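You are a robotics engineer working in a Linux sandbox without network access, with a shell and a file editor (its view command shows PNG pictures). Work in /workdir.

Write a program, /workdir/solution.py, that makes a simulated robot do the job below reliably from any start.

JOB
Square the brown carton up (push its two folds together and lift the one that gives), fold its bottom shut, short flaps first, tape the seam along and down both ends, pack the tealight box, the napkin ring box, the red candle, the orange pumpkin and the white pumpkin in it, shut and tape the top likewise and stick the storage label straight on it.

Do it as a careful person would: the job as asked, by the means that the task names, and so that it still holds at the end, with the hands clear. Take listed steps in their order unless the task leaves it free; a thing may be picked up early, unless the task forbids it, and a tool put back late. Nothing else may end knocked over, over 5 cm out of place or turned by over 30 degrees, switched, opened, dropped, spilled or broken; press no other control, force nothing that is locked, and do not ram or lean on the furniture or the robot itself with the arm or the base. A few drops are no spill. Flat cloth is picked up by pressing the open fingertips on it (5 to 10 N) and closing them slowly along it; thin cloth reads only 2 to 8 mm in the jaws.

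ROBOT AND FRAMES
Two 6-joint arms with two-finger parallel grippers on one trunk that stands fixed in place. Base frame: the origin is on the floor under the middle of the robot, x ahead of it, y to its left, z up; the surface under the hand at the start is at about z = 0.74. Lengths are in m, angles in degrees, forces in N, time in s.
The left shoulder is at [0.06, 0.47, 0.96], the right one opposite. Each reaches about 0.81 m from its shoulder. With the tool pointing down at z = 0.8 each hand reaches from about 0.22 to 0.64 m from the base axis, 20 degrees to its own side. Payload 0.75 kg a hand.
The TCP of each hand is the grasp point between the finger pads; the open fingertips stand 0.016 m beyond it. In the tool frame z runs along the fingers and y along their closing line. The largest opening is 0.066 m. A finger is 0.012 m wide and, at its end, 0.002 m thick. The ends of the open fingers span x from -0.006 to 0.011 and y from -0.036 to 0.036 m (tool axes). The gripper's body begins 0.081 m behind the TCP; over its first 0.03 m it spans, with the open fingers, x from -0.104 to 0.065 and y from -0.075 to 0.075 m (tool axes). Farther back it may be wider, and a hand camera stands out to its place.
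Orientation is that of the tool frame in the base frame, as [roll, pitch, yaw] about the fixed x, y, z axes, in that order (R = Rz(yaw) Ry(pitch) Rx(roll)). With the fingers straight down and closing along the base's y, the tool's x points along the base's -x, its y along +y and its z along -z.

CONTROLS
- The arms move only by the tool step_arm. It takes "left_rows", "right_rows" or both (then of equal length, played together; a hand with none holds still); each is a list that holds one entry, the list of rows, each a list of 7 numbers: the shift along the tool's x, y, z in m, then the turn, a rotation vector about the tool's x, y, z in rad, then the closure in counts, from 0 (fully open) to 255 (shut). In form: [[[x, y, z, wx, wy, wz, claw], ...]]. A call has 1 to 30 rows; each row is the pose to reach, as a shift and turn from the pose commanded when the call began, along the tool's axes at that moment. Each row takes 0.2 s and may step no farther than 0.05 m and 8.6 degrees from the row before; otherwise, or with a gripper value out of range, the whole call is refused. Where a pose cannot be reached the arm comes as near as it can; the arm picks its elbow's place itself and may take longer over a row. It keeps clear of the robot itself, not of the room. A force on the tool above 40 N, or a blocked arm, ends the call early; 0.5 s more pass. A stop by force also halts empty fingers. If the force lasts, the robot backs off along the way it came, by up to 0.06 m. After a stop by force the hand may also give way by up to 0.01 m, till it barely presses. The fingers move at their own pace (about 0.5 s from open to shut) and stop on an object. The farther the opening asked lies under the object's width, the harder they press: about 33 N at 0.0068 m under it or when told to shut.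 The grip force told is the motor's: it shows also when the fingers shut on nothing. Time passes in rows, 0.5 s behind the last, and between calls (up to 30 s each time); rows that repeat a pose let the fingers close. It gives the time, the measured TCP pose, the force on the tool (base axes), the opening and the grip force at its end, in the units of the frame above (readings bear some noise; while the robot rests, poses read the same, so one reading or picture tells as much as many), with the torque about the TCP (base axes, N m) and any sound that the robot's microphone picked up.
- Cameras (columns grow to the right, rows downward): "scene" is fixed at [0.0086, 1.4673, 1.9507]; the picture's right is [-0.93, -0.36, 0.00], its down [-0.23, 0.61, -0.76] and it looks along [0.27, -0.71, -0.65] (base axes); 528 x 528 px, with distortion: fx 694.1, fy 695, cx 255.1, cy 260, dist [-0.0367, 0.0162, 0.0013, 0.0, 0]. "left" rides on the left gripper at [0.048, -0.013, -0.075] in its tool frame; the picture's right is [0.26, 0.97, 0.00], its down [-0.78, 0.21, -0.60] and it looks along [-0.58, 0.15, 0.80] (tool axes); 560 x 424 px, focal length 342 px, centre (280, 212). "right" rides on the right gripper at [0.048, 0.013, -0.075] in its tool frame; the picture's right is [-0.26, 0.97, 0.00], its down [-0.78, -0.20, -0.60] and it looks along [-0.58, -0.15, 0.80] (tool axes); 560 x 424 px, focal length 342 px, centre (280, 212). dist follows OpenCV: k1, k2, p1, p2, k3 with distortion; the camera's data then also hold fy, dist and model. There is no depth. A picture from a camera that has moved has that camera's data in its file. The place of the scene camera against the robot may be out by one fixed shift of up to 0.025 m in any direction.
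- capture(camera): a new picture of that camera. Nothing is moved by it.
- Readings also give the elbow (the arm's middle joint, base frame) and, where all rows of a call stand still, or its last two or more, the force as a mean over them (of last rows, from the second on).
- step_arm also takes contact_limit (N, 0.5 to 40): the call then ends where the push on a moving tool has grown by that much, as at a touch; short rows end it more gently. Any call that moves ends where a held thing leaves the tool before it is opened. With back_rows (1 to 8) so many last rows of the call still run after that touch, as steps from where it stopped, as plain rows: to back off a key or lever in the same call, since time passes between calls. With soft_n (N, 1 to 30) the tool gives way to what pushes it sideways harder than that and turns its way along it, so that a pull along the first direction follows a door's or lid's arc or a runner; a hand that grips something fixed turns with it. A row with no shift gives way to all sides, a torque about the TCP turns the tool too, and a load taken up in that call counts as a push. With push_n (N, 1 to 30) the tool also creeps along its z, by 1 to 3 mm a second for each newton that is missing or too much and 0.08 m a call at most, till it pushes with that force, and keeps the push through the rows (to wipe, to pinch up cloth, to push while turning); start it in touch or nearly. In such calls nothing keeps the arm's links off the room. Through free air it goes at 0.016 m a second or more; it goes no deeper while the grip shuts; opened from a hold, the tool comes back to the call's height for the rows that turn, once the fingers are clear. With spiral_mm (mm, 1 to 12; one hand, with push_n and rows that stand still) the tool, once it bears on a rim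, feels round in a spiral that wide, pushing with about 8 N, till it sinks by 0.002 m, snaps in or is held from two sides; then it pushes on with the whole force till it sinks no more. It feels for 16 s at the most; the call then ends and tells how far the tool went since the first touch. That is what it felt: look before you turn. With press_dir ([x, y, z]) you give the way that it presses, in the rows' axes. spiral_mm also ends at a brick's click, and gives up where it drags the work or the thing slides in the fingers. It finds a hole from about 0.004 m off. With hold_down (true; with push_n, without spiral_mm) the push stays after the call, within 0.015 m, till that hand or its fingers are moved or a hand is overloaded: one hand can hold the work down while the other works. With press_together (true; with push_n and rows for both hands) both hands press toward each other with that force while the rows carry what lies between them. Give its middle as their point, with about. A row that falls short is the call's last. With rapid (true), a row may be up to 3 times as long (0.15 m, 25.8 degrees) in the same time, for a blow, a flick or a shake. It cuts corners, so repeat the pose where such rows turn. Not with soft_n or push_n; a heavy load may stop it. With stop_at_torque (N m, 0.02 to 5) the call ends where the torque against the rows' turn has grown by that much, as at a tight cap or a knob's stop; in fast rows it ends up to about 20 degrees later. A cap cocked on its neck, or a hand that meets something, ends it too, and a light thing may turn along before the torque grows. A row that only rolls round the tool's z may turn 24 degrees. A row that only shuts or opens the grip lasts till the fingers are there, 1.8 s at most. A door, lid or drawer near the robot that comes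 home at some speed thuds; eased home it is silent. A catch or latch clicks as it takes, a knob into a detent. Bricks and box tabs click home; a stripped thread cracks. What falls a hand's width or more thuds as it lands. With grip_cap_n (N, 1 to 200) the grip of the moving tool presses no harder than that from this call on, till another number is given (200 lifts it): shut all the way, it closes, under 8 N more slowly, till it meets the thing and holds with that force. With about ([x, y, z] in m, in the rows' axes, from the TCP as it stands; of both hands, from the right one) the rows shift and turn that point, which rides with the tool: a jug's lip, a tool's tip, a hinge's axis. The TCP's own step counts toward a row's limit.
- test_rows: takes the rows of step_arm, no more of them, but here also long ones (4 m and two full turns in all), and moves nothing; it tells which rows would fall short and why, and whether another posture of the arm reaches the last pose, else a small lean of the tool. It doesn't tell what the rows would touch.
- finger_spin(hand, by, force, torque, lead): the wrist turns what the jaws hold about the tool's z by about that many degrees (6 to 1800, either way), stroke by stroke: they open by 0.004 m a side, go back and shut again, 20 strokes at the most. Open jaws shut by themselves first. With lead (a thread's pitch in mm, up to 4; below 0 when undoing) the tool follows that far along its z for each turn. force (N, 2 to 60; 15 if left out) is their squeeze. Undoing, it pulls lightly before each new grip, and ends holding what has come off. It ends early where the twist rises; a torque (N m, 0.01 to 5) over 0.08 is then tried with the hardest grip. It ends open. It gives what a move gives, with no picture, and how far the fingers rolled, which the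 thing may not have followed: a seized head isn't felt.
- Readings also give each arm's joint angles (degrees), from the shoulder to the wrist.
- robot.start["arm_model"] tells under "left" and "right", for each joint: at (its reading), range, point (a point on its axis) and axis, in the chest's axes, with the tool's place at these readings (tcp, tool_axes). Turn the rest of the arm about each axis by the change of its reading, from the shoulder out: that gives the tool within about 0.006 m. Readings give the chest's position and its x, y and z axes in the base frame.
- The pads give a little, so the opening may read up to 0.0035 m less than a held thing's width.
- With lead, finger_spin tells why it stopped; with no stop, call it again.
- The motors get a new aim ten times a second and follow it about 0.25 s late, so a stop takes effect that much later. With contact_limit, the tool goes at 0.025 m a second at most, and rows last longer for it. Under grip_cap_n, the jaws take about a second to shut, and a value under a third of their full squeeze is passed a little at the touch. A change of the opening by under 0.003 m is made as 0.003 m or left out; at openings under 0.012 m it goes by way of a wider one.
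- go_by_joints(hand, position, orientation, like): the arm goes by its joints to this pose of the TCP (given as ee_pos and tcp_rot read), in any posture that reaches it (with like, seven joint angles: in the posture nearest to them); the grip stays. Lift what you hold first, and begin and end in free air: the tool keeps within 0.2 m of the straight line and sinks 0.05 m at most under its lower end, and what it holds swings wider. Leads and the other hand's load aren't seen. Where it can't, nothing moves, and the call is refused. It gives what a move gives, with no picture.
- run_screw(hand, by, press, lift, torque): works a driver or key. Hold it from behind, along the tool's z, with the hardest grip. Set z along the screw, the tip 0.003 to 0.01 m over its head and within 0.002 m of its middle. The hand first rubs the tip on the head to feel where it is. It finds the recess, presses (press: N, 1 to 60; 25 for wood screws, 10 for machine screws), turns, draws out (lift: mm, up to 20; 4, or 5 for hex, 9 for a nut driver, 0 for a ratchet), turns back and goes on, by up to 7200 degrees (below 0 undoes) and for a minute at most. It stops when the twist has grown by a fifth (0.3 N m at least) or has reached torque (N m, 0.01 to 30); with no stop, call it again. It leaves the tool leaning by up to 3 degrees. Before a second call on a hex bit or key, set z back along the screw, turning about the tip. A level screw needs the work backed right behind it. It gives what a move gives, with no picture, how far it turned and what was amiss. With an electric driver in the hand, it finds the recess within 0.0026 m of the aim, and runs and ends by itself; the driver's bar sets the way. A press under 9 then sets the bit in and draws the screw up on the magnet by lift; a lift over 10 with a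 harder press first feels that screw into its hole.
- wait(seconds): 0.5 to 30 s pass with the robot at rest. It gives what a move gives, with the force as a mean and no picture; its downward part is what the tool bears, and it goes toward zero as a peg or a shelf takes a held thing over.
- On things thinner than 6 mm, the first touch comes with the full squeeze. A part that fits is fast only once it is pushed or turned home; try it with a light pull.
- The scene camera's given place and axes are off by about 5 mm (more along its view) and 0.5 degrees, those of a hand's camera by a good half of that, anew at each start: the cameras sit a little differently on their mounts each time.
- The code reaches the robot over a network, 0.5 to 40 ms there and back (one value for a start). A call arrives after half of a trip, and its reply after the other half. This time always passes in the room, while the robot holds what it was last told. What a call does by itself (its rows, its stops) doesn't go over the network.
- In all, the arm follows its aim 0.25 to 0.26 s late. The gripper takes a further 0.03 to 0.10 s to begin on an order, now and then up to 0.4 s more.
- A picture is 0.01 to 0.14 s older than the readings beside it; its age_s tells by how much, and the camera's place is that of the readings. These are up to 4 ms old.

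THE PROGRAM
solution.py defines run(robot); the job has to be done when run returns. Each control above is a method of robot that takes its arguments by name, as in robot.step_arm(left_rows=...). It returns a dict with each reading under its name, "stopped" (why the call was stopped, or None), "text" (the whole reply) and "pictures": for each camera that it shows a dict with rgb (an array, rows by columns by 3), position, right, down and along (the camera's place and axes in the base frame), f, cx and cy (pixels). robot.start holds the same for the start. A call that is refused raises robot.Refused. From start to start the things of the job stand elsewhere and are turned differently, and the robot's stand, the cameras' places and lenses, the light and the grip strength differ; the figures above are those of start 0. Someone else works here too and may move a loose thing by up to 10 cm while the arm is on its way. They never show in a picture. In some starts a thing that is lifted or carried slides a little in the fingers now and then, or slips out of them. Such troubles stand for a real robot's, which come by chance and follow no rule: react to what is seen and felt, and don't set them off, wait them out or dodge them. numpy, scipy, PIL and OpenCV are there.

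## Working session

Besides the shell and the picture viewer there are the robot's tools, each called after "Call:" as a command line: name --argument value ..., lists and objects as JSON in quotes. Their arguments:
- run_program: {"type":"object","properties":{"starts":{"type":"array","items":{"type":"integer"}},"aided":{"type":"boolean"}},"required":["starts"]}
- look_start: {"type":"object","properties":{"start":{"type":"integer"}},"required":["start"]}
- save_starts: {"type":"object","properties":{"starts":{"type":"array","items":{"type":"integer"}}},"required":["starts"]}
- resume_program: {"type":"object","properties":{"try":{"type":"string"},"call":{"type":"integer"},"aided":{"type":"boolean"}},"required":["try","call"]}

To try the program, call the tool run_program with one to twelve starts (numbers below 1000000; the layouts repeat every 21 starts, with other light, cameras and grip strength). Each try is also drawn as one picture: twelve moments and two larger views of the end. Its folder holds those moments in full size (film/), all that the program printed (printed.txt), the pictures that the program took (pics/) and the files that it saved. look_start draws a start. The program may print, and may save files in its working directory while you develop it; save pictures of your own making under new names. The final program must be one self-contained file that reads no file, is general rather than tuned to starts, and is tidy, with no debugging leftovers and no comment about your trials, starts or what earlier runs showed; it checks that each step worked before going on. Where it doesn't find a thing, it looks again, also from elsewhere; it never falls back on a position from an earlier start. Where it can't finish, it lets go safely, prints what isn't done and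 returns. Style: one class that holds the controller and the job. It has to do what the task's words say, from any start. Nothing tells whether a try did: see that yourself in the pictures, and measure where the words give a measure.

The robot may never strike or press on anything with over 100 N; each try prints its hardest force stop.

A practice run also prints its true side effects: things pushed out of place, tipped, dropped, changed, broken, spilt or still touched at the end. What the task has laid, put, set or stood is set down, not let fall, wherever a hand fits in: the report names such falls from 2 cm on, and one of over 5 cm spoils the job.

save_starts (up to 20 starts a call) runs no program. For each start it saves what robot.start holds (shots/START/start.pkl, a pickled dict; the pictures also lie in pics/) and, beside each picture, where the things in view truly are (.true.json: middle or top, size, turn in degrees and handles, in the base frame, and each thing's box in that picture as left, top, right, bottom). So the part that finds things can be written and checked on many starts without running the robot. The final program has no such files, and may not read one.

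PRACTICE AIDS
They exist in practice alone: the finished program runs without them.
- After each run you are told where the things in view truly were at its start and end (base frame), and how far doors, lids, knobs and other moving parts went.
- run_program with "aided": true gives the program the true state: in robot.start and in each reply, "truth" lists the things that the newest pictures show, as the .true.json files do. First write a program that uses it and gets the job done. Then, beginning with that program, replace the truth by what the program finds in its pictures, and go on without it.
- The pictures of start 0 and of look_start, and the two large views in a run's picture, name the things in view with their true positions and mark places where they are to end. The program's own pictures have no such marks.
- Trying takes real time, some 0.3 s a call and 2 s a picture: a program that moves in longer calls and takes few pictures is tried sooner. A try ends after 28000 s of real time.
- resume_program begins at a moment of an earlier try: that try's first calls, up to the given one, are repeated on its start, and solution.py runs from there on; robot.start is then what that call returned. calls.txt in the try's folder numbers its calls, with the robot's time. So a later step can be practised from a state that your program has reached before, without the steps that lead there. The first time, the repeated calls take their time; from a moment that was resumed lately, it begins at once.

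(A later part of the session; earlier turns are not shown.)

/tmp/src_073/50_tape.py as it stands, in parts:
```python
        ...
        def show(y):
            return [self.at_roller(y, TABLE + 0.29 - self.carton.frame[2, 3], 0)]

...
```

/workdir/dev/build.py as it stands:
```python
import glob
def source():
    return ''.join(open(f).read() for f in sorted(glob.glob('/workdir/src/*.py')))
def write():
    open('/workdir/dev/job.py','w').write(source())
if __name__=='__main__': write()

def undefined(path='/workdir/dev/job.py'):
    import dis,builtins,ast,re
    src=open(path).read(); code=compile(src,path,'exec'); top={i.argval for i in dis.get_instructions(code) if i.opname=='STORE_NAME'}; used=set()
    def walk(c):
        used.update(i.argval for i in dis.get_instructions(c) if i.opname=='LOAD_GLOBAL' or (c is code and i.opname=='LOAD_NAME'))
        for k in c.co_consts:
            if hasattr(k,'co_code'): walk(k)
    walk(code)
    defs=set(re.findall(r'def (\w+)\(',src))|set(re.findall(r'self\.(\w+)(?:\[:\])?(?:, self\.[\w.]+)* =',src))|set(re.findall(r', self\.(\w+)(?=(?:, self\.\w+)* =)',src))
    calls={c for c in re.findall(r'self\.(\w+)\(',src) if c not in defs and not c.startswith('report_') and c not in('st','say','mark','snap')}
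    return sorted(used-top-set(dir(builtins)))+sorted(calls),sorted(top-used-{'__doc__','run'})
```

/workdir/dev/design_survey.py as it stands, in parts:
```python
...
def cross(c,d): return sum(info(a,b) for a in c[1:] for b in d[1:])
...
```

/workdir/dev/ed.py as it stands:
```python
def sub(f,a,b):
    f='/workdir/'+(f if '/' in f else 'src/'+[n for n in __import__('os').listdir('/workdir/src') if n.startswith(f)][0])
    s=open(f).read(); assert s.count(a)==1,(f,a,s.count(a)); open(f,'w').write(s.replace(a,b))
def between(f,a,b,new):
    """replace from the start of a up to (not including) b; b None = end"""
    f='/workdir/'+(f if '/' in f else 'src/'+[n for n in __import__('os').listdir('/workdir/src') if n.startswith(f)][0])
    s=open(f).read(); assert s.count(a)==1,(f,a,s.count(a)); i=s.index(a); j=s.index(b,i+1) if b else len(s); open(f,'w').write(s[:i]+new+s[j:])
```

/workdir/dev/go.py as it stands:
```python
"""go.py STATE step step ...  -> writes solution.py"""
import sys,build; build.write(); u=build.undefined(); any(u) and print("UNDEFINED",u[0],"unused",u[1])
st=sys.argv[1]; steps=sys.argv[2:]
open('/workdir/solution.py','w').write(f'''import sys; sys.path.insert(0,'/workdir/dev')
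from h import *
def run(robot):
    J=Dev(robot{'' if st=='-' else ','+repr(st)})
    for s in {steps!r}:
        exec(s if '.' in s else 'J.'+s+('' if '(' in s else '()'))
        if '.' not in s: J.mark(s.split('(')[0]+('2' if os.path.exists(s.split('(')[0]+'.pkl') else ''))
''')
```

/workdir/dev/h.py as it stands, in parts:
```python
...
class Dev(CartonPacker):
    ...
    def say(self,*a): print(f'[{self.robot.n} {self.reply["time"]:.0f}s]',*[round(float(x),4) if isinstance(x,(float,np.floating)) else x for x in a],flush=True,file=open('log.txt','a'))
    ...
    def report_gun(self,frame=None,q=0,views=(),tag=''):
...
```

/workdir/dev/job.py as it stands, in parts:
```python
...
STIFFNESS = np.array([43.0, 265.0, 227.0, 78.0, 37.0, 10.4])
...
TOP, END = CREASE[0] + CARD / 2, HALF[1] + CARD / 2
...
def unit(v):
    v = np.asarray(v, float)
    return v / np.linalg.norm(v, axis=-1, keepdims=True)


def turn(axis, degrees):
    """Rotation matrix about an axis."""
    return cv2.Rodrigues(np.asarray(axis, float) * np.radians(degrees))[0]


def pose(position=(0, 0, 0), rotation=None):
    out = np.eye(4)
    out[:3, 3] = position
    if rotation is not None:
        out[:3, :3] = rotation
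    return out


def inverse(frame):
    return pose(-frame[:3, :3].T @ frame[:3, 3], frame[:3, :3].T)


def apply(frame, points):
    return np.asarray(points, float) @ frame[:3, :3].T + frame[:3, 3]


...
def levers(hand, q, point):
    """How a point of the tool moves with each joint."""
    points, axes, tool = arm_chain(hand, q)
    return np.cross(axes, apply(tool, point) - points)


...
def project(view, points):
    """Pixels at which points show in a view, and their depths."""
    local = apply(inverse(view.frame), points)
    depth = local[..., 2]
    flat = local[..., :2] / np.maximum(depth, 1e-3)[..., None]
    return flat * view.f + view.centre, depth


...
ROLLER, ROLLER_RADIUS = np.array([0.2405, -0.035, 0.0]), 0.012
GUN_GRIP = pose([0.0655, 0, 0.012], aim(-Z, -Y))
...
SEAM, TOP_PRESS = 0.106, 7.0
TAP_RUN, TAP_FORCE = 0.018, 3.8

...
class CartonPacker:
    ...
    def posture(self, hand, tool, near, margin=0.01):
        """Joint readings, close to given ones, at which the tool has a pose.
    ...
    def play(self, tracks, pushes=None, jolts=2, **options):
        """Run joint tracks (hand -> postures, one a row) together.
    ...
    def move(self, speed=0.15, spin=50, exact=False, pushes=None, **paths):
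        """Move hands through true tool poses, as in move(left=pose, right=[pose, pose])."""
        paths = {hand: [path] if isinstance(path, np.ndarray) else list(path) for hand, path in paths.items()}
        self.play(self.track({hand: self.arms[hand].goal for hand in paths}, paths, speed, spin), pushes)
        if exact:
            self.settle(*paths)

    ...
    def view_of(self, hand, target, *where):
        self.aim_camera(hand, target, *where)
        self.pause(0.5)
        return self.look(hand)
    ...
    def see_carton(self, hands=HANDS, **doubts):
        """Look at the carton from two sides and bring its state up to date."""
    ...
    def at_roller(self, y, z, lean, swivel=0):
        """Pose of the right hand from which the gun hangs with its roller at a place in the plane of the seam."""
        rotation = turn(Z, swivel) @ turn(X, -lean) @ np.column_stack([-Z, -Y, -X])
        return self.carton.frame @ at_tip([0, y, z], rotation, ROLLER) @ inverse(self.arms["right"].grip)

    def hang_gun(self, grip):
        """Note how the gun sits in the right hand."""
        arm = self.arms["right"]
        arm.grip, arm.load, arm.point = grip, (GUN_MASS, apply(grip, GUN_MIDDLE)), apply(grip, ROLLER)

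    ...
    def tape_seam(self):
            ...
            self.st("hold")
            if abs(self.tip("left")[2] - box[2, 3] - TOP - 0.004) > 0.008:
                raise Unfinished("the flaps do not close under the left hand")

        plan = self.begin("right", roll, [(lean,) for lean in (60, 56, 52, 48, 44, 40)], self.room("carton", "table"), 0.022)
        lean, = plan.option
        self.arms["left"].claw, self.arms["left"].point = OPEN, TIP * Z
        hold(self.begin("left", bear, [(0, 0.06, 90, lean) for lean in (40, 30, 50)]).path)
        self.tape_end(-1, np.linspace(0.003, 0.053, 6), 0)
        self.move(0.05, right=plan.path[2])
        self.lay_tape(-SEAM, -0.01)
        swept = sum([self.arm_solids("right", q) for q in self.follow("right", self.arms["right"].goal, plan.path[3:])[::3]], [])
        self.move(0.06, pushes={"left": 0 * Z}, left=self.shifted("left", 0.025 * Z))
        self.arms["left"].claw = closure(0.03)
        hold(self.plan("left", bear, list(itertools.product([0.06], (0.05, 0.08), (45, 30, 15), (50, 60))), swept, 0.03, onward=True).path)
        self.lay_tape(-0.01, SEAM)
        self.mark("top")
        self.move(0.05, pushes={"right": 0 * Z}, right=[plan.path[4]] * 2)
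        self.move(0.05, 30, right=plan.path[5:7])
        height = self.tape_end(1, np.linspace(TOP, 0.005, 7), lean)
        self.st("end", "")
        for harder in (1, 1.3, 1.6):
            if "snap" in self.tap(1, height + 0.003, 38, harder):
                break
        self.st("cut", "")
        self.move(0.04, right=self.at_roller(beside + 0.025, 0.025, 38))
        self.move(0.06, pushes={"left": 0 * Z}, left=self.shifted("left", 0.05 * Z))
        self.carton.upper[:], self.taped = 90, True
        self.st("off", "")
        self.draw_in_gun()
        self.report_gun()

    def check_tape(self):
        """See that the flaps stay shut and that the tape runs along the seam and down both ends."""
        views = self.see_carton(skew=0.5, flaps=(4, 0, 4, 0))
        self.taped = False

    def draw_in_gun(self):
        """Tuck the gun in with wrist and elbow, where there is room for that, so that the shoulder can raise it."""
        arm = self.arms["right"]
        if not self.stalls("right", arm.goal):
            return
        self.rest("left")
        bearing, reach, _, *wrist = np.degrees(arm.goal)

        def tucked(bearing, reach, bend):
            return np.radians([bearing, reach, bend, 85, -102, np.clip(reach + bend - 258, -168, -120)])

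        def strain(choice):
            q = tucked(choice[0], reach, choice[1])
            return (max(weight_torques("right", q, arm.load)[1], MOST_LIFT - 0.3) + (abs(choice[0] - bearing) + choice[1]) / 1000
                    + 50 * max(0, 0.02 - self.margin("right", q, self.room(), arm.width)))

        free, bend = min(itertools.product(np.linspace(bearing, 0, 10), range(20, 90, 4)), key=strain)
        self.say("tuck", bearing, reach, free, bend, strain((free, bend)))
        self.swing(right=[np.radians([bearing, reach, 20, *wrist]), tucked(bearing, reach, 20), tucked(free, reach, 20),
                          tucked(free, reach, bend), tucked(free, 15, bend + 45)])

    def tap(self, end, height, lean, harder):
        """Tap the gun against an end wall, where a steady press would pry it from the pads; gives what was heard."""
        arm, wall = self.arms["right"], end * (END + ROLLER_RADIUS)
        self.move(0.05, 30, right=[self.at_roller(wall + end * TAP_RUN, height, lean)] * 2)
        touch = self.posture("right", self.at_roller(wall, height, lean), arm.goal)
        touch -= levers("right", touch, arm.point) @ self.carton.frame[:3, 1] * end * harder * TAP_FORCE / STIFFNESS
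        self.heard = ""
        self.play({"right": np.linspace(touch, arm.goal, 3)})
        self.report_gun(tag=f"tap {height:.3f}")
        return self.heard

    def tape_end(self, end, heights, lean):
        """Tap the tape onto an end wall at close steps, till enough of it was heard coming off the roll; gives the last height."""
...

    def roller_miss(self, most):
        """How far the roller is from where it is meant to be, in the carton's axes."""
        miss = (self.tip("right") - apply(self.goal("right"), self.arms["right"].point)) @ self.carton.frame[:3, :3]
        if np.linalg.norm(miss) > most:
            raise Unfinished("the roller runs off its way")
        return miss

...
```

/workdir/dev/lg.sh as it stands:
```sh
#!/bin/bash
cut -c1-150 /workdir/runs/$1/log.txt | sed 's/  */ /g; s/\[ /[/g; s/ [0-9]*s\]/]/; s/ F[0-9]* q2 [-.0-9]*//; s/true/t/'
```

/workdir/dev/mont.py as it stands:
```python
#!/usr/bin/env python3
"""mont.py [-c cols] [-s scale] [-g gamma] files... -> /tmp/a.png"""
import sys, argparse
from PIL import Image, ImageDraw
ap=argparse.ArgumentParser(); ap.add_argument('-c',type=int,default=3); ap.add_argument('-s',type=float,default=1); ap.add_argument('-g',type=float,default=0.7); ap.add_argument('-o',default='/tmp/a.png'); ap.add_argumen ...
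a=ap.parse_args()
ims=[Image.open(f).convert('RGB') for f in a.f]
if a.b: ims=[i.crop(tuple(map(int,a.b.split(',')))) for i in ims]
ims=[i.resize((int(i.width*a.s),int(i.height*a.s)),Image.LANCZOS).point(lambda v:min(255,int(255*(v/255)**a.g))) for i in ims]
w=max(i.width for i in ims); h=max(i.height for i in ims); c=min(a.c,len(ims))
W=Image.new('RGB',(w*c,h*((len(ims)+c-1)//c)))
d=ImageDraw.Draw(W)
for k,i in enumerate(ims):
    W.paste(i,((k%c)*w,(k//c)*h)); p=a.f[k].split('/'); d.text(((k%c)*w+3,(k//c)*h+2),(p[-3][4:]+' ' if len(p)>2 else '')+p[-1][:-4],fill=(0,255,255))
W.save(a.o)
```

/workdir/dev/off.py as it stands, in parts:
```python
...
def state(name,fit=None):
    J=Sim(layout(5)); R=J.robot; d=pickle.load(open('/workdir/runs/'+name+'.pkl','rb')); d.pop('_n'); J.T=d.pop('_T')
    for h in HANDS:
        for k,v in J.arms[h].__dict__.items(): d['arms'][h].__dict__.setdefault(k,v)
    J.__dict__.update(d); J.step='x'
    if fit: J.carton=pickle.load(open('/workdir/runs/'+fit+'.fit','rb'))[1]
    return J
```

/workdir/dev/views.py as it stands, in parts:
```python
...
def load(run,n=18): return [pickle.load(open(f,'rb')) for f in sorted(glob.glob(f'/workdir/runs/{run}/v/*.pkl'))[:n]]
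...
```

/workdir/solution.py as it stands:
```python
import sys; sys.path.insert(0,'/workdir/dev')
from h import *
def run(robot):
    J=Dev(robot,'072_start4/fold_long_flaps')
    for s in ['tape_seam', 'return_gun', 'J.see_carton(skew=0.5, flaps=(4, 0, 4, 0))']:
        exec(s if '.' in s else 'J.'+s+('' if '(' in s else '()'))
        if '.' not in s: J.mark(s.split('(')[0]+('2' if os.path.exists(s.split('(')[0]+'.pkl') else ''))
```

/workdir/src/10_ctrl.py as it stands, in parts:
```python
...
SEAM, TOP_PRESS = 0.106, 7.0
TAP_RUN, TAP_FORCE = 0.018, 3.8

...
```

Call:
resume_program --try "072_start4" --call 167 --aided true

```text
start 4: the program ran to its end; ended at 550 s after 160 calls; force stops 0; side effects: none; picture: runs/080_start4/film.png
truly, at the start (base frame, m): brown carton middle [0.326, 0.064, 0.742], turned -86.0 degrees; tealight box middle [0.476, 0.435, 0.758], turned 132.0 degrees; brown carton inside top [0.277, 0.06, 0.828], turned -86.0 degrees; napkin ring box middle [0.307, 0.352, 0.76], turned 16.0 degrees; red candle middle [0.655, 0.123, 0.761], turned 97.0 degrees; orange pumpkin middle [0.438, 0.31, 0.762], turned 76.0 degrees; white pumpkin middle [0.571, 0.2, 0.762], turned 41.0 degrees; storage label middle [0.646, -0.39, 0.815], turned -91.0 degrees; brown carton back wall middle [0.34, -0.105, 0.752], turned to 178.0 degrees (shut 90.0, open 0.0); brown carton back top flap middle [0.438, -0.097, 0.752], turned to 0.0 degrees (shut 90.0, open 0.0); brown carton back bottom flap middle [0.241, -0.113, 0.752], turned to 0.0 degrees (shut 90.0, open 0.0); brown carton left wall middle [0.324, 0.099, 0.749], turned to 2.0 degrees (shut 90.0, open 0.0); brown carton front top flap middle [0.425, 0.072,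 0.742], turned to 0.0 degrees (shut 90.0, open 0.0); brown carton front bottom flap middle [0.228, 0.057, 0.742], turned to 0.0 degrees (shut 90.0, open 0.0); brown carton left top flap middle [0.418, 0.107, 0.749], turned to 0.0 degrees (shut 90.0, open 0.0); brown carton left bottom flap middle [0.229, 0.092, 0.749], turned to 0.0 degrees (shut 90.0, open 0.0)
truly, at the end (base frame, m): brown carton middle [0.321, -0.094, 0.881], turned -52.0 degrees; tealight box middle [0.476, 0.435, 0.758], turned 132.0 degrees; brown carton inside top [0.39, -0.04, 0.931], turned -52.0 degrees; napkin ring box middle [0.307, 0.352, 0.76], turned 16.0 degrees; red candle middle [0.655, 0.123, 0.761], turned 97.0 degrees; orange pumpkin middle [0.438, 0.31, 0.762], turned 76.0 degrees; white pumpkin middle [0.571, 0.2, 0.762], turned 41.0 degrees; storage label middle [0.646, -0.39, 0.815], turned -91.0 degrees; brown carton front bottom flap middle [0.355, -0.067, 0.937], turned to 90.2 degrees (shut 90.0, open 0.0); brown carton right bottom flap middle [0.441, -0.104, 0.933], turned to 90.0 degrees (shut 90.0, open 0.0); brown carton left bottom flap middle [0.342, 0.018, 0.933], turned to 90.0 degrees (shut 90.0, open 0.0); brown carton back bottom flap middle [0.428, -0.018, 0.937], turned to 90.3 degrees (shut 90.0, open 0.0); brown carton left wall middle [0.316, 0.053, 0.881], turned to 87.8 degrees (shut 90.0, open 0.0); brown carton right wall middle [0.467, -0.139, 0.881], turned to 87.8 degrees (shut 90.0, open 0.0); brown carton back wall middle [0.462, 0.008, 0.881], turned to 92.2 degrees (shut 90.0, open 0.0); brown carton front top flap middle [0.322, -0.093, 0.783], turned to 1.1 degrees (shut 90.0, open 0.0)
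truly, parts that move: brown carton back wall turns from 90 (shut) to 0 (open) degrees: 178 at the start, 92.2 to 178 on the way, 92.2 at the end; brown carton back top flap turns from 90 (shut) to 0 (open) degrees: 0 at the start, 0 to 0.7 on the way, 0.6 at the end; brown carton back bottom flap turns from 90 (shut) to 0 (open) degrees: 0 at the start, 0 to 90.3 on the way, 90.3 at the end; brown carton left wall turns from 90 (shut) to 0 (open) degrees: 2 at the start, 2 to 87.8 on the way, 87.8 at the end; brown carton front top flap turns from 90 (shut) to 0 (open) degrees: 0 at the start, 0 to 1.6 on the way, 1.1 at the end; brown carton front bottom flap turns from 90 (shut) to 0 (open) degrees: 0 at the start, 0 to 90.3 on the way, 90.2 at the end; brown carton left top flap turns from 90 (shut) to 0 (open) degrees: 0 at the start, 0 to 0 on the way, -0 at the end; brown carton left bottom flap turns from 90 (shut) to 0 (open) degrees: 0 at the start, 0 to 90 on the way, 90 at the end
resumed 167 301.9 301.9
```

```bash
cd /workdir && dev/lg.sh 080_start4 | cut -c1-110 | tail -n +7
```

```text
[185] gun fit q0.53 [-0. 1. -4.] [1.7 -1. -0.6]
[185] [3 -181 177] t [8 -181 180] sw [1 0] w21.9 
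[191] carton q0.61 err [-1. -2. -0.] y0.2 skew -2.5 [53. 89. 55. 89.]
[191] bbf=51.7 fbf=53.2 lbf=88.9 rbf=88.9 rw=87.8 C(307 -78 881 y-54 t90)
[191] plan right roll [60] 50
[192] plan left bear [0, 0.06, 90, 40] 50
[197] hold rw=87.7 C(306 -76 883 y-54 t90) |l e1,2,1 F-8.1,13.1,24 w65.1 |r e0,1,-4 F0.3,0.5,-0 w21.9
[199] tap 0.003 [1 -154 0] t [1 -162 0] sw [1 2] w21.9 
[201] tap 0.013 [0 -152 11] t [2 -160 12] sw [1 1] w21.9 rip
[203] tap 0.023 [2 -150 19] t [3 -157 19] sw [1 1] w21.9 
[205] tap 0.033 [0 -154 32] t [1 -161 31] sw [1 1] w21.9 
[207] tap 0.043 [2 -152 42] t [5 -160 42] sw [1 2] w21.9 rip
[209] tap 0.053 [0 -154 52] t [1 -163 50] sw [1 2] w21.9 
[210] !! step_arm None ['heard: snap']
[211] tap 0.003 [0 -155 -2] t [-2 -165 -5] sw [0 2] w21.9 
[213] tap 0.013 [-1 -156 11] t [-3 -164 8] sw [-1 1] w21.9 
[215] tap 0.023 [1 -155 23] t [-3 -165 18] sw [-1 2] w21.9 
[217] tap 0.033 [1 -155 34] t [-5 -165 29] sw [-2 2] w21.9 
[219] tap 0.043 [1 -154 44] t [-5 -164 37] sw [-2 2] w21.9 
[221] tap 0.053 [-1 -156 52] t [-7 -164 45] sw [-2 1] w21.9 
[224] set [4 -104 78] t [-2 -113 69] sw [-2 1] w21.9 rip
[225] 0.5 [-5 -106 68] t [-2 -111 70] sw [1 0] w21.9 rip
[226] 0.5 [-5 -103 68] t [-3 -108 70] sw [1 0] w21.9 
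[227] 0.7 [-3 -93 68] t [-1 -100 69] sw [1 1] w21.9 
[228] 0.6 [-1 -88 68] t [2 -94 70] sw [1 1] w21.9 rip
[232] 0.9 [-3 -62 68] t [0 -69 69] sw [1 1] w21.9 rip
[235] 0.6 [-1 -47 69] t [1 -52 70] sw [1 0] w21.9 rip
[238] 0.7 [-2 -28 69] t [2 -33 70] sw [1 0] w21.9 rip
[241] 0.6 [-2 -10 68] t [1 -15 70] sw [1 0] w21.9 rip
[241] rips [-106. -106. -88. -62. -47. -28. -10. -10.]
[242] plan left bear [0.06, 0.05, 45, 60] 17
[246] hold lw=87.8 C(305 -74 881 y-54 t90) |l e2,-1,3 F1.3,-1.1,16 w30.0 |r e0,1,-1 F5.5,5.9,-3 w21.9
[251] 0.4 [0 11 69] t [3 8 70] sw [1 0] w21.9 rip
[254] 0.2 [-1 32 69] t [1 27 70] sw [1 1] w21.9 rip
[258] 0.6 [0 56 69] t [1 50 70] sw [1 1] w21.9 rip
[261] 0.4 [0 74 69] t [2 70 70] sw [1 0] w21.9 rip
[264] 0.1 [2 90 69] t [3 83 70] sw [0 1] w21.9 rip
[267] rips [-10. 11. 32. 56. 74. 90. 106.]
[268] MARK top
[272] tap 0.058 [0 156 52] t [3 157 50] sw [1 1] w21.9 rip
[274] tap 0.049 [-1 158 46] t [1 170 31] sw [0 -5] w23.2 
[276] tap 0.040 [-2 158 39] t [1 175 21] sw [0 -6] w23.5 
[278] tap 0.032 [-1 160 29] t [1 177 11] sw [0 -6] w23.5 
[280] tap 0.023 [-3 161 20] t [-1 180 2] sw [0 -7] w23.5 
[282] tap 0.014 [-3 158 8] t [-2 176 -10] sw [0 -7] w23.5 
[284] tap 0.005 [-3 160 2] t [-1 177 -15] sw [0 -7] w23.5 
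[286] tap 0.058 [-5 161 52] t [-2 183 31] sw [0 -8] w24.0 
[288] tap 0.049 [-2 159 46] t [2 183 23] sw [0 -9] w24.0 
[290] tap 0.040 [-5 164 45] t [-1 189 22] sw [0 -9] w24.0 
[292] tap 0.032 [-6 163 27] t [-4 189 3] sw [0 -9] w24.0 
[294] tap 0.023 [-7 164 16] t [-5 189 -6] sw [0 -9] w24.0 
[296] tap 0.014 [-8 157 -2] t [-6 184 -26] sw [0 -9] w24.3 
[298] !! step_arm None ['heard: snap']
[298] tap 0.005 [-4 161 -2] t [-1 189 -26] sw [0 -10] w24.3 snap
[298] end btf=0.7 lw=87.8 C(318 -90 881 y-52 t90)
[300] tap 0.008 [-3 159 3] t [3 191 -14] sw [0 -9] w24.3 
[302] tap 0.008 [-5 160 1] t [3 193 -16] sw [0 -10] w24.3 
[304] tap 0.008 [-2 160 7] t [5 186 -6] sw [0 -6] w23.5 
[304] cut lw=87.8 C(321 -94 881 y-52 t90)
[306] off lw=87.8 C(321 -94 881 y-52 t90)
[307] tuck 90.0486 48.1963 90.0486 20 10.92
[309] [-241 -75 314] t [-233 -51 298] sw [-2 -6] w23.2 
[310] MARK tape_seam
[310] plan right lay [68, -15, 5] 19
[316] [-75 -400 -104] t [-96 -376 -118] sw [1 -5] w23.0 
[321] MARK return_gun
[327] carton q0.51 err [1. 1. 1.] y0.3 skew -2.5 [91. 90. 88. 90.]
[327] ftf=1.1 rw=87.8 C(321 -94 881 y-52 t90)
```

```bash
cd /workdir && ls runs/080_start4/v runs/080_start4/film | tr '\n' ' '; python3 dev/mont.py -c 2 -s 1.3 runs/080_start4/v/032*_left.jpg runs/080_start4/v/032*_right.jpg
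```

```text
runs/080_start4/film: 00_300s.png 01_316s.png 02_334s.png 03_354s.png 04_373s.png 05_393s.png 06_436s.png 07_459s.png 08_484s.png 09_518s.png 10_545s.png 11_550s.png  runs/080_start4/v: 0170_right.jpg 0170_right.pkl 0172_right.jpg 0172_right.pkl 0182_fit.jpg 0182_left.jpg 0182_left.pkl 0185_fit.jpg 0185_left.jpg 0185_left.pkl 0188_fit.jpg 0188_left.jpg 0188_left.pkl 0191.fit 0191_fit.jpg 0191_left.jpg 0191_left.pkl 0324_fit.jpg 0324_left.jpg 0324_left.pkl 0327.fit 0327_fit.jpg 0327_right.jpg 0327_right.pkl 
```

View /tmp/a.png

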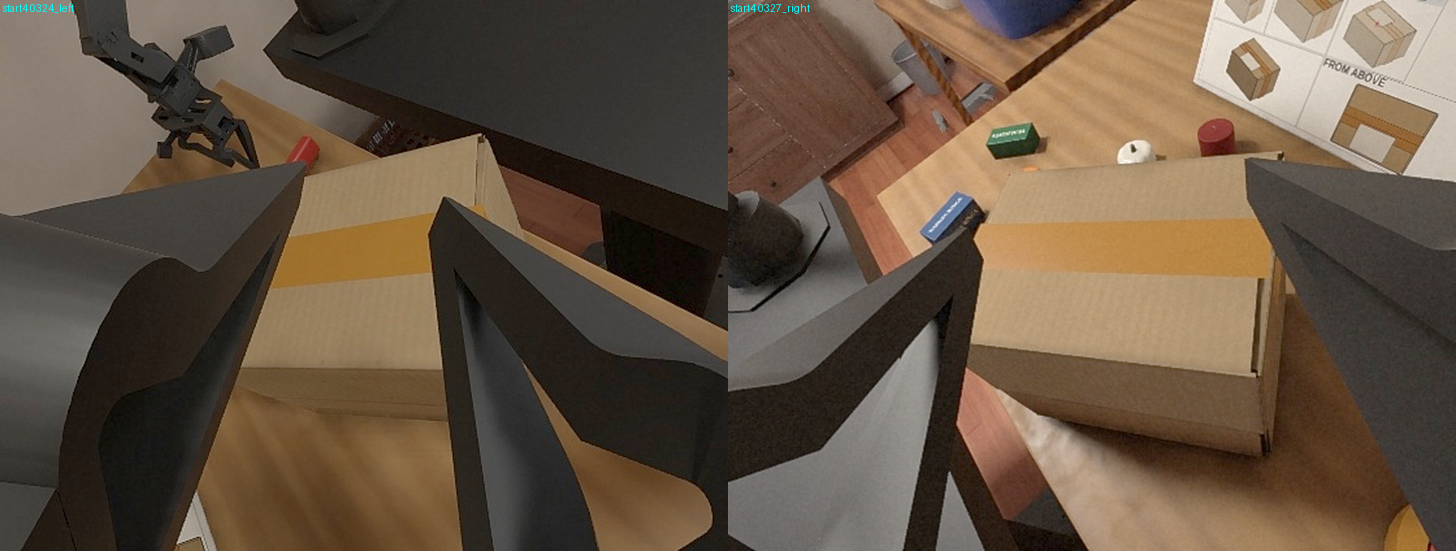

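```bash
cd /workdir && python3 -c "
import cv2
im=cv2.imread('runs/080_start4/film.png'); print(im.shape); h=im.shape[0]; cv2.imwrite('/tmp/a.png',im[int(h*.58):])"
```

```text
(1000, 1280, 3)
```

View /tmp/a.png

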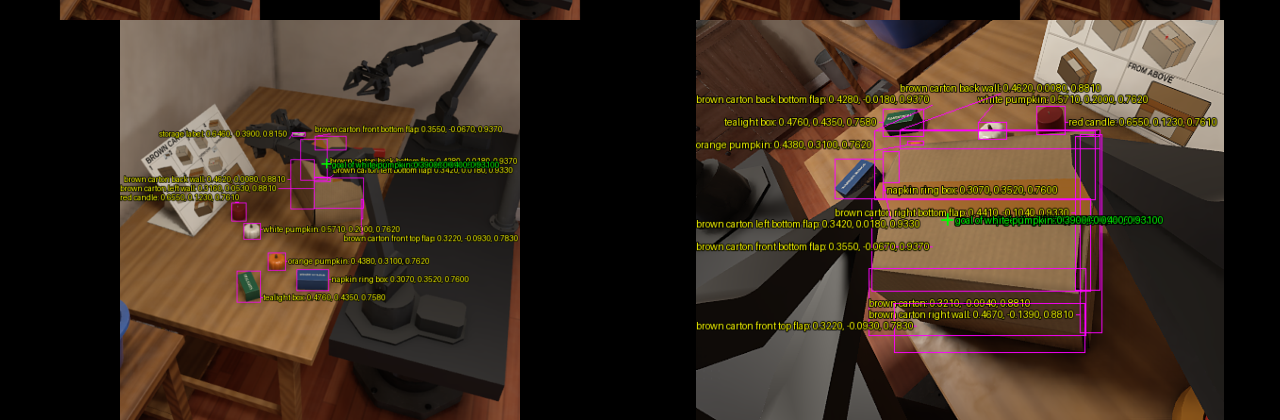

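```bash
cd /workdir; cat src/30_see.py | sed -n 1,400p | awk '/def (tint|look|fit_carton|see_carton|balance_colours|fit_edges)/{p=1} /^    def /&&!/def (tint|look|fit_carton|see_carton|balance_colours)/{p=0} p'; grep -n "    def " src/20* src/30* src/35* src/40* src/60* src/70* | grep -v ":        " | sed 's/src.//; s/    def //; s/self, //; s/(self)/()/; s/^[^:]*:[0-9]*://' | tr '\n' ' '; awk '/    def (see_carton|look)\(/{p=1} /^    def /&&!/def (see_carton|look)\(/{p=0} p' src/20* src/35* src/40*
```

```text
    def balance_colours(self, views):
        """Note how each camera renders the table, against which all colours are judged."""
        for hand, arm in self.arms.items():
            above = self.top_view([view for view in views if view.hand == hand], pose([0.5, 0, TABLE]), (0.2, 0.5), 0.004)[0]
            arm.wood = np.median(above[above[..., 0] > 1], axis=0)

    def tint(self, view, *colours):
        """How surely each pixel has one of these colours."""
        if view.tints is None:
            red, green, blue = np.moveaxis(np.log(cv2.GaussianBlur(view.rgb + 6.0, (0, 0), 0.7)) - self.arms[view.hand].wood, -1, 0)
            fits = {}
            for name, samples in COLOURS.items():
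                distance = [(red - green - r) ** 2 + (blue - green - b) ** 2 + (green - np.clip(green, dark, light)) ** 2
                            for r, b, dark, light in samples]
                fits[name] = np.exp(-np.min(distance, axis=0) / 0.015) + 1e-30
            total = sum(fits.values())
            view.tints = {name: (fit / total).astype(np.float32) for name, fit in fits.items()}
        return sum(view.tints[colour] for colour in colours)

    def fit_carton(self, views, carton, shift=0.012, yaw=4, skew=3, flaps=5):
        """Adjust a state of the carton to the views, by about these amounts; also tell how well it fits."""
        def changed(values):
            frame = pose(carton.frame[:3, 3] + values[:3], turn(Z, values[3]) @ carton.frame[:3, :3])
            return carton_at(frame, carton.skew + values[4], carton.upper + values[5:], carton.lower)

        def vertices(values):
            return np.vstack([apply(frame, corners(-half, half)) for frame, half in carton_solids(changed(values))])

        def outlines(view, values):
            points = vertices(values)
            lines, shares = along_lines(points, np.vstack([BLOCK_EDGES + k for k in range(0, len(points), 8)]), 0.012)
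            spots = points[lines[:, 0]] * (1 - shares) + points[lines[:, 1]] * shares
            shown = ~hidden(view.frame[:3, 3], spots, carton_solids(changed(values)))
            yield lines[shown], shares[shown], None

        values, quality = self.fit_edges(views, vertices, outlines, [shift, shift, 0.002, yaw, skew, *np.ones(4) * flaps])
        return changed(values), quality

look(hand): past_arms(view, tool, width, solids): spots(view): tie_points(views, spots, slack): set_calibration(values): calibrate(views): survey(): top_view(views, frame, half, step, layer=None): balance_colours(views): tint(view, *colours): spot(name, views, near=None, within=0): edge_profiles(view, pixels, normals, colours): fit_edges(views, vertices, outlines, spread): fit_thing(name, views, frame, spread=(0.006, 0.006, 0.0015, 0, 0, 0.08)): fit_carton(views, carton, shift=0.012, yaw=4, skew=3, flaps=5): find_table_edge(views): spot_flat_carton(views): resting(name, frame): recognise(name, views, near=None, within=0.13): locate(hand, name): come_to(hand, name, approach): grasp(hand, name, force): release(hand, width=0.066): set_down(hand): see_carton(hands=HANDS, **doubts): floor(): at_fold(floor, hand, point, lean=0): plan_folds(floor): make_room(): square_up(): work_place(): tip_carton(ends): stand_up(): lay_down(): set_upright(): fold_short_flaps(): fold_long_flaps(): item_grip(pitch, yaw, tilt=0): inside(frame): ways_in(name, grip): ways_to_take(name): take_item(name, ways): ways_to_shift(name): shift_item(name): clear_way(): look_inside(name, near, within): pack(name): fetch_label(): stick_label():     def look(self, hand):
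        """A picture from a hand's camera, with the camera's true pose."""
        shot = self.robot.capture(camera=hand)["pictures"][hand]
        arm = self.arms[hand]
        told = pose(shot["position"], aim(shot["along"], shot["down"])) @ inverse(camera_mount(hand))
        q = nearest_posture(hand, told, arm.read)[0]
        view = SimpleNamespace(hand=hand, q=q if np.abs(q - arm.read).max() < 0.03 else arm.read,
                               rgb=np.asarray(shot["rgb"], np.uint8), f=shot["f"], tints=None,
                               centre=np.array([shot["cx"], shot["cy"]]) - 0.5)
        view.frame = self.tool_at(hand, view.q) @ arm.mount
        view.clear = self.past_arms(view, self.tool_at(hand, view.q), arm.width, self.arm_solids(OTHER[hand])[:9])
        return view

    @staticmethod
    def see_carton(self, hands=HANDS, **doubts):
        """Look at the carton from two sides and bring its state up to date."""
        middle = self.carton.frame[:3, 3]
        for bearings in ((-35, 25), (25, -25)):
            views = [self.view_of(hand, middle + 0.02 * Z, bearing, 50, 0.37) for hand, bearing in zip(hands, bearings)]
            carton, quality = self.fit_carton(views, self.carton, **doubts)
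            if quality < GOOD_FIT:
                for dx, dy in itertools.product(np.linspace(-0.1, 0.1, 6), repeat=2):
                    moved = carton_at(pose([dx, dy, 0]) @ self.carton.frame, self.carton.skew, self.carton.upper, self.carton.lower)
                    carton, quality = max((carton, quality), self.fit_carton(views, moved, **{**doubts, "shift": 0.015, "yaw": 8}),
                                          key=lambda fit: fit[1])
            carton, quality = self.fit_carton(views, carton, **{**doubts, "shift": 0.003, "yaw": 1})
            self.report_carton(carton, quality, views)
            if quality > FAIR_FIT:
                self.carton = carton
                return views
        raise Unfinished("the carton is not as it should be")
```

```bash
cd /workdir && python3 - <<'E'
import sys,glob; sys.path.insert(0,'dev')
from ed import *
between('50','    def check_tape(self):','    def draw_in_gun(self):','''    def tape_shade(self, view, spot, facing):
        """How much yellower than the card beside it a spot of the seam shows in a view; not a number where it does not show."""
        box, shades = self.carton.frame, []
        for across in ((-0.015, -0.008, 0.008, 0.015), (-0.05, -0.038, 0.038, 0.05)):
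            points = apply(box, [spot + x * X + far * np.cross(X, facing) for x in across for far in (-0.003, 0, 0.003)])
            pixels = project(view, points)[0].T[::-1]
            shown = ndimage.map_coordinates(view.clear, pixels, order=0) & (unit(view.frame[:3, 3] - points) @ box[:3, :3] @ facing > 0.3)
            green, blue = (ndimage.map_coordinates(view.rgb[..., k] + 6.0, pixels[:, shown], order=1) for k in (1, 2))
            shades.append(np.median(np.log(green / blue)) if shown.sum() > 3 else np.nan)
        return shades[0] - shades[1]

    def bare_spots(self):
        """Look along the seam and at both ends; tell for each spot of the tape's way whether it is bare."""
        views = self.see_carton(skew=0.5, flaps=(4, 0, 4, 0))
        for hand, bearing in zip(HANDS, (0, 55)):
            views.append(self.view_of(hand, apply(self.carton.frame, [0, -SIDE[hand] * END, 0.04]), bearing, 42, 0.27))
        shades = np.array([[self.tape_shade(view, *spot) for spot in TAPE_SPOTS] for view in views])
        for row in shades: self.say("tape", " ".join("  ." if np.isnan(x) else "%3d" % (100 * x) for x in row))
        return np.nansum(shades - 0.15, axis=0) < 0

    def check_tape(self):
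        """See that the flaps stay shut and that the tape runs along the seam and down both ends."""
        self.bare_spots()
        self.taped = False

''')
sub('10','''TAP_RUN, TAP_FORCE''','''TAPE_SPOTS = [*[(np.array([0, -END, z]), -Y) for z in (0.008, 0.028, 0.048)],
              *[(np.array([0, y, TOP]), Z) for y in np.linspace(-0.109, 0.109, 12)],
              *[(np.array([0, END, z]), Y) for z in (0.048, 0.028, 0.008)]]
TAP_RUN, TAP_FORCE''')
E
cd dev && python3 go.py 080_start4/return_gun "J.check_tape()"
```

```text
UNDEFINED [] unused ['on_level', 'optimize']
```

Call:
resume_program --try "080_start4" --call 321 --aided true

```text
start 4: the program ran to its end; ended at 559 s after 12 calls; force stops 0; side effects: none; picture: runs/081_start4/film.png
truly, at the start (base frame, m): brown carton middle [0.326, 0.064, 0.742], turned -86.0 degrees; tealight box middle [0.476, 0.435, 0.758], turned 132.0 degrees; brown carton inside top [0.277, 0.06, 0.828], turned -86.0 degrees; napkin ring box middle [0.307, 0.352, 0.76], turned 16.0 degrees; red candle middle [0.655, 0.123, 0.761], turned 97.0 degrees; orange pumpkin middle [0.438, 0.31, 0.762], turned 76.0 degrees; white pumpkin middle [0.571, 0.2, 0.762], turned 41.0 degrees; storage label middle [0.646, -0.39, 0.815], turned -91.0 degrees; brown carton back wall middle [0.34, -0.105, 0.752], turned to 178.0 degrees (shut 90.0, open 0.0); brown carton back top flap middle [0.438, -0.097, 0.752], turned to 0.0 degrees (shut 90.0, open 0.0); brown carton back bottom flap middle [0.241, -0.113, 0.752], turned to 0.0 degrees (shut 90.0, open 0.0); brown carton left wall middle [0.324, 0.099, 0.749], turned to 2.0 degrees (shut 90.0, open 0.0); brown carton front top flap middle [0.425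, 0.072, 0.742], turned to 0.0 degrees (shut 90.0, open 0.0); brown carton front bottom flap middle [0.228, 0.057, 0.742], turned to 0.0 degrees (shut 90.0, open 0.0); brown carton left top flap middle [0.418, 0.107, 0.749], turned to 0.0 degrees (shut 90.0, open 0.0); brown carton left bottom flap middle [0.229, 0.092, 0.749], turned to 0.0 degrees (shut 90.0, open 0.0)
truly, at the end (base frame, m): brown carton middle [0.323, -0.096, 0.881], turned -52.0 degrees; tealight box middle [0.476, 0.435, 0.758], turned 132.0 degrees; brown carton inside top [0.391, -0.042, 0.931], turned -52.0 degrees; napkin ring box middle [0.307, 0.352, 0.76], turned 16.0 degrees; red candle middle [0.655, 0.123, 0.761], turned 97.0 degrees; orange pumpkin middle [0.438, 0.31, 0.762], turned 76.0 degrees; white pumpkin middle [0.571, 0.2, 0.762], turned 41.0 degrees; storage label middle [0.646, -0.39, 0.815], turned -91.0 degrees; brown carton left bottom flap middle [0.343, 0.016, 0.933], turned to 90.0 degrees (shut 90.0, open 0.0); brown carton left wall middle [0.317, 0.051, 0.881], turned to 87.7 degrees (shut 90.0, open 0.0); brown carton right bottom flap middle [0.443, -0.106, 0.933], turned to 90.0 degrees (shut 90.0, open 0.0); brown carton right wall middle [0.469, -0.141, 0.881], turned to 87.7 degrees (shut 90.0, open 0.0); brown carton front bottom flap middle [0.357, -0.07, 0.937], turned to 90.2 degrees (shut 90.0, open 0.0); brown carton back bottom flap middle [0.429, -0.021, 0.937], turned to 90.3 degrees (shut 90.0, open 0.0); brown carton left top flap middle [0.317, 0.051, 0.787], turned to -0.0 degrees (shut 90.0, open 0.0); brown carton back wall middle [0.463, 0.006, 0.881], turned to 92.3 degrees (shut 90.0, open 0.0)
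truly, parts that move: brown carton back wall turns from 90 (shut) to 0 (open) degrees: 178 at the start, 92.2 to 178 on the way, 92.3 at the end; brown carton back top flap turns from 90 (shut) to 0 (open) degrees: 0 at the start, 0 to 0.7 on the way, 0.5 at the end; brown carton back bottom flap turns from 90 (shut) to 0 (open) degrees: 0 at the start, 0 to 90.3 on the way, 90.3 at the end; brown carton left wall turns from 90 (shut) to 0 (open) degrees: 2 at the start, 2 to 87.8 on the way, 87.7 at the end; brown carton front top flap turns from 90 (shut) to 0 (open) degrees: 0 at the start, 0 to 1.6 on the way, 1.1 at the end; brown carton front bottom flap turns from 90 (shut) to 0 (open) degrees: 0 at the start, 0 to 90.3 on the way, 90.2 at the end; brown carton left top flap turns from 90 (shut) to 0 (open) degrees: 0 at the start, 0 to 0 on the way, -0 at the end; brown carton left bottom flap turns from 90 (shut) to 0 (open) degrees: 0 at the start, 0 to 90 on the way, 90 at the end
resumed 321 541.4 541.4
```

```bash
cd /workdir && cat runs/081_start4/log.txt | cut -c1-110; python3 dev/mont.py -c 2 -s 1.1 $(ls runs/081_start4/v/*_left.jpg | tail -1) $(ls runs/081_start4/v/*_right.jpg | tail -1)
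```

```text
[327 550s] carton q0.50 err [ 1. -0.  0.] y0.3 skew -2.6 [89. 90. 87. 90.]
[327 550s]  rw=87.7 C(323 -96 881 y-52 t90)
[333 559s] tape   .   .   .   .   .   .   .   .  72  70  71  72  71   .   .   .   .   .
[333 559s] tape   .   .   .  59  53  52  49  47  42  37  31  22  16  10   9   .   .   .
[333 559s] tape   .   .   .   .   .   .   .   .   .   .   .   .  66  67  69  82  78   1
[333 559s] tape  66  55  61   1  -4  -6  -9  -7  -6  -2   .   .   .   .   .   .   .   .
```

View /tmp/a.png

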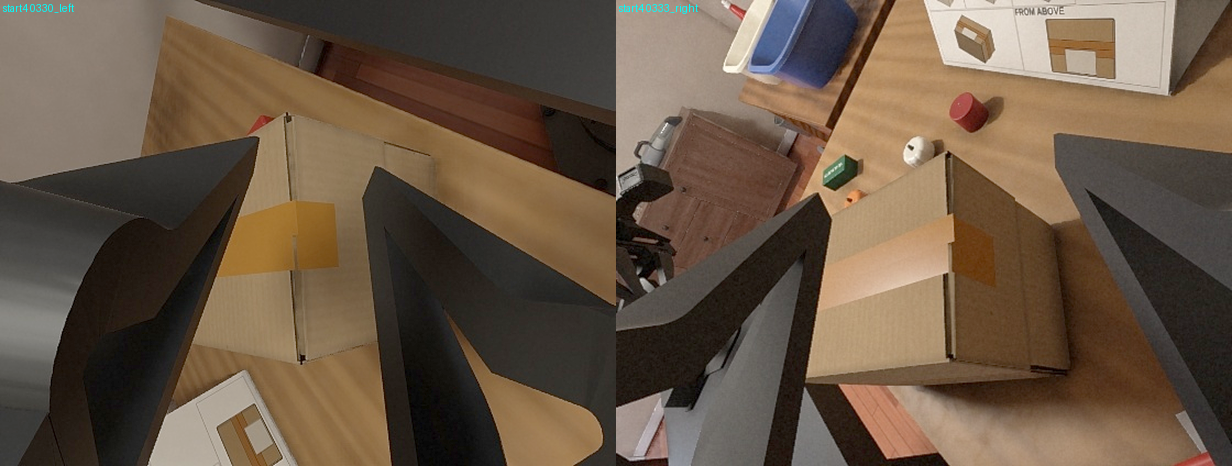

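```bash
cd /workdir && cat dev/off.py | head -20; cat > /tmp/t.py <<'E'
import sys,glob; sys.path.insert(0,'/workdir/dev')
from off import *
J=state('080_start4/return_gun'); J.carton=pickle.load(open('/workdir/runs/081_start4/v/0327.fit','rb'))[1]
for f,s in (('0330_left',1),('0333_right',-1)):
    v=pickle.load(open(f'/workdir/runs/081_start4/v/{f}.pkl','rb'))
    print([(z,int(100*np.nan_to_num(J.tape_shade(v,np.array([0,s*END,z/1e3]),s*Y)))) for z in range(30,-14,-2)])
E
python3 /tmp/t.py; dev/lg.sh 073_start0 | grep -v plan | sed 's/ sw \[[-0-9 ]*\]//; s/w21.9//; s/\[[-0-9]* [-0-9]* [-0-9]*\] t //' | cut -c1-60 | tr '\n' ';' | cut -c1-3000; ls runs/073_start0/v | tr '\n' ' '
```

```text
"""offline copy of a checkpoint, on the kinematic fake robot"""
import sys; sys.path.insert(0,'/workdir/dev')
from sim import *
def state(name,fit=None):
    J=Sim(layout(5)); R=J.robot; d=pickle.load(open('/workdir/runs/'+name+'.pkl','rb')); d.pop('_n'); J.T=d.pop('_T')
    for h in HANDS:
        for k,v in J.arms[h].__dict__.items(): d['arms'][h].__dict__.setdefault(k,v)
    J.__dict__.update(d); J.step='x'
    if fit: J.carton=pickle.load(open('/workdir/runs/'+fit+'.fit','rb'))[1]
    return J
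[(30, 77), (28, 78), (26, 78), (24, 76), (22, 77), (20, 77), (18, 70), (16, 27), (14, 2), (12, 3), (10, 1), (8, 1), (6, 1), (4, 1), (2, 1), (0, 1), (-2, 0), (-4, 0), (-6, 0), (-8, 0), (-10, 0), (-12, 0)]
[(30, 57), (28, 55), (26, 53), (24, 54), (22, 52), (20, 52), (18, 50), (16, 55), (14, 62), (12, 64), (10, 66), (8, 66), (6, 63), (4, 63), (2, 57), (0, 42), (-2, 18), (-4, 5), (-6, -1), (-8, -4), (-10, -1), (-12, -1)]
[160] see tape gun m1.67 q0.63 [-0. -4. 3.] y-0;[162] see tape gun m0.00 q0.60 [-2. -5. 4.] y0;[164] grasp tape gun 0.0221 33.5;[165] [46 -360 44] w21.6 ;[173] gun fit q0.39 [-0. -1. -4.] [-0.4 0.5 0.3];[173] [7 -171 143] w21.6 ;[179] carton q0.58 err [9. -2. 2.] y0.1 skew -2.4 [53. 89. 5;[179] bbf=52.1 fbf=53.3 lbf=88.9 rbf=88.9 rw=87.8 C(321 -67 ;[192] learn [1 -138 23] w21.6 ;[193] MARK held;[197] set [1 -135 19] w21.6 ;[198] 2.4 [1 -135 17] w21.6 ;[199] 2.8 [3 -134 18] w21.6 ;[200] 3.2 [3 -134 20] w21.6 rip;[201] 3.6 [3 -134 20] w21.6 ;[202] 4 [3 -134 20] w21.6 ;[203] 4.4 [2 -135 19] w21.6 ;[204] 4.8 [1 -134 18] w21.6 ;[207] set [1 -134 12] w21.6 ;[208] 3 [1 -134 12] w21.6 rip;[209] 3.7 [3 -134 14] w21.6 ;[210] 4.5 [3 -134 14] w21.6 ;[213] set [2 -133 8] w21.6 ;[214] 3 [1 -133 9] w21.6 ;[215] 3.7 [3 -133 9] w21.6 ;[216] 4.5 [3 -133 9] w21.6 ;[219] set [1 -134 3] w21.6 ;[220] 3 [1 -134 2] w21.6 ;[221] 3.7 [1 -134 4] w21.6 ;[222] 4.5 [1 -134 4] w21.6 ;[225] set [1 -134 -3] w21.6 ;[226] 3 [1 -134 -3] w21.6 ;[227] 3.7 [1 -134 -3] w21.6 ;[228] 4.5 [1 -135 -4] w21.6 ;[231] set [1 -134 46] w21.6 ;[232] 3 [1 -134 47] w21.6 rip;[233] 3.7 [1 -134 47] w21.6 ;[234] 4.5 [1 -134 47] w21.6 ;[237] set [1 -134 32] w21.6 rip;[238] 3 [1 -134 33] w21.6 ;[239] 3.7 [1 -134 33] w21.6 ;[240] 4.5 [1 -135 32] w21.6 ;[246] set [-1 -134 32] w21.6 ;[247] 3 [1 -134 33] w21.6 ;[248] 3.7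 [1 -134 33] w21.6 ;[249] 4.5 [1 -134 35] w21.6 ;[253] set [1 -135 25] w21.6 ;[254] 3 [1 -134 27] w21.6 ;[255] 3.7 [1 -134 27] w21.6 ;[256] 4.5 [1 -135 26] w21.6 ;[259] set [1 -135 21] w21.6 ;[260] 3 [1 -135 21] w21.6 ;[261] 3.7 [1 -135 21] w21.6 ;[262] 4.5 [1 -134 22] w21.6 ;[266] set [-1 -135 40] w21.6 ;[267] 3 [0 -135 40] w21.6 rip;[268] 3.7 [0 -135 41] w21.6 ;[269] 4.5 [0 -134 42] w21.6 ;[272] set [-2 -134 51] w21.6 ;[273] 3 [-1 -134 54] w21.6 ;[274] 3.7 [1 -134 54] w21.6 ;[275] 4.5 [-1 -130 60] w21.6 rip;[279] set [-1 -130 58] w21.6 ;[280] 3 [1 -130 60] w21.6 ;[281] 3.7 [-2 -123 67] w21.6 ;[282] 4.5 [-1 -110 68] w21.6 ;
0160_right.jpg 0160_right.pkl 0162_right.jpg 0162_right.pkl 0170_fit.jpg 0170_left.jpg 0170_left.pkl 0173_fit.jpg 0173_left.jpg 0173_left.pkl 0176_fit.jpg 0176_left.jpg 0176_left.pkl 0179.fit 0179_fit.jpg 0179_left.jpg 0179_left.pkl 
```

```bash
cd /workdir; python3 - <<'E'
import sys,glob; sys.path.insert(0,'dev')
from ed import *
sub('50',"        self.tape_end(-1, np.linspace(0.003, 0.053, 6), 0)\n","        self.stick_tape(0.008)\n")
between('50',"        height = self.tape_end(1,","        self.st(\"cut\", \"\")",'''        self.roll_down(lean)
''')
between('50','    def tap(self, end','    def roller_miss','''    def stick_tape(self, height):
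        """Tap the roller on the first end wall till the tape is heard to take; a steady press would pry the gun from the pads."""
        arm, wall = self.arms["right"], -END - ROLLER_RADIUS
        for force in TAPS:
            self.move(0.05, 30, exact=True, right=self.at_roller(wall - TAP_RUN, height, 0))
            touch = self.posture("right", self.at_roller(wall, height, 0), arm.goal)
            touch += levers("right", touch, arm.point) @ self.carton.frame[:3, 1] * force / STIFFNESS
            self.heard = ""
            self.play({"right": np.linspace(touch, arm.goal, 3)})
            self.report_gun(tag=f"tap {force}")
            if "rip" in self.heard:
                return

    def roll_down(self, lean):
        """Roll the tape down the last end wall and cut it, turning the hand by as much as the gun pries the jaws."""
        arm, wall, inward = self.arms["right"], END + ROLLER_RADIUS, -self.carton.frame[:3, 1]
        grip, width, press = arm.grip, arm.width, 2.0

        def bear(height, lean):
            self.move(0.03, 20, pushes={"right": press * inward}, right=[self.at_roller(wall, height, lean)] * 2)
            self.hang_gun(pose(rotation=turn(Z, np.interp(arm.width - width, *PRY))) @ grip)
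            self.report_gun(tag=f"{height:.3f} {lean} {press:.1f}")

        self.heard = ""
        for height in [*np.linspace(0.016, 0.008, 5), *[0.008] * 6]:
            bear(height, lean)
            if "rip" in self.heard:
                break
            press = min(press + 0.5, 5.0)
        for lean in range(lean - 5, 29, -5):
            bear(0.01, lean)
            if "snap" in self.heard:
                break

''')
sub('10','TAP_RUN, TAP_FORCE = 0.018, 3.8','''TAP_RUN, TAPS = 0.015, (3.0, 3.5, 4.0, 4.5, 5.0, 5.5)

# By how much the jaws part as the gun's handle is pried round between them by so many degrees.
PRY = (0, 0.0005, 0.0013, 0.0024, 0.0032), (0, 3, 6.5, 10.5, 13.5)''')
E
cd dev && python3 - <<'E'
import build; build.write()
from job import *
g=inverse(GUN_GRIP); print((inverse(g)@pose(rotation=turn(Z,10))@g@[*ROLLER,1])[:3]-ROLLER)
E
python3 go.py 072_start4/fold_long_flaps tape_seam return_gun "J.check_tape()"
```

```text
[-0.00873633 -0.0298567   0.        ]
UNDEFINED [] unused ['on_level', 'optimize']
```

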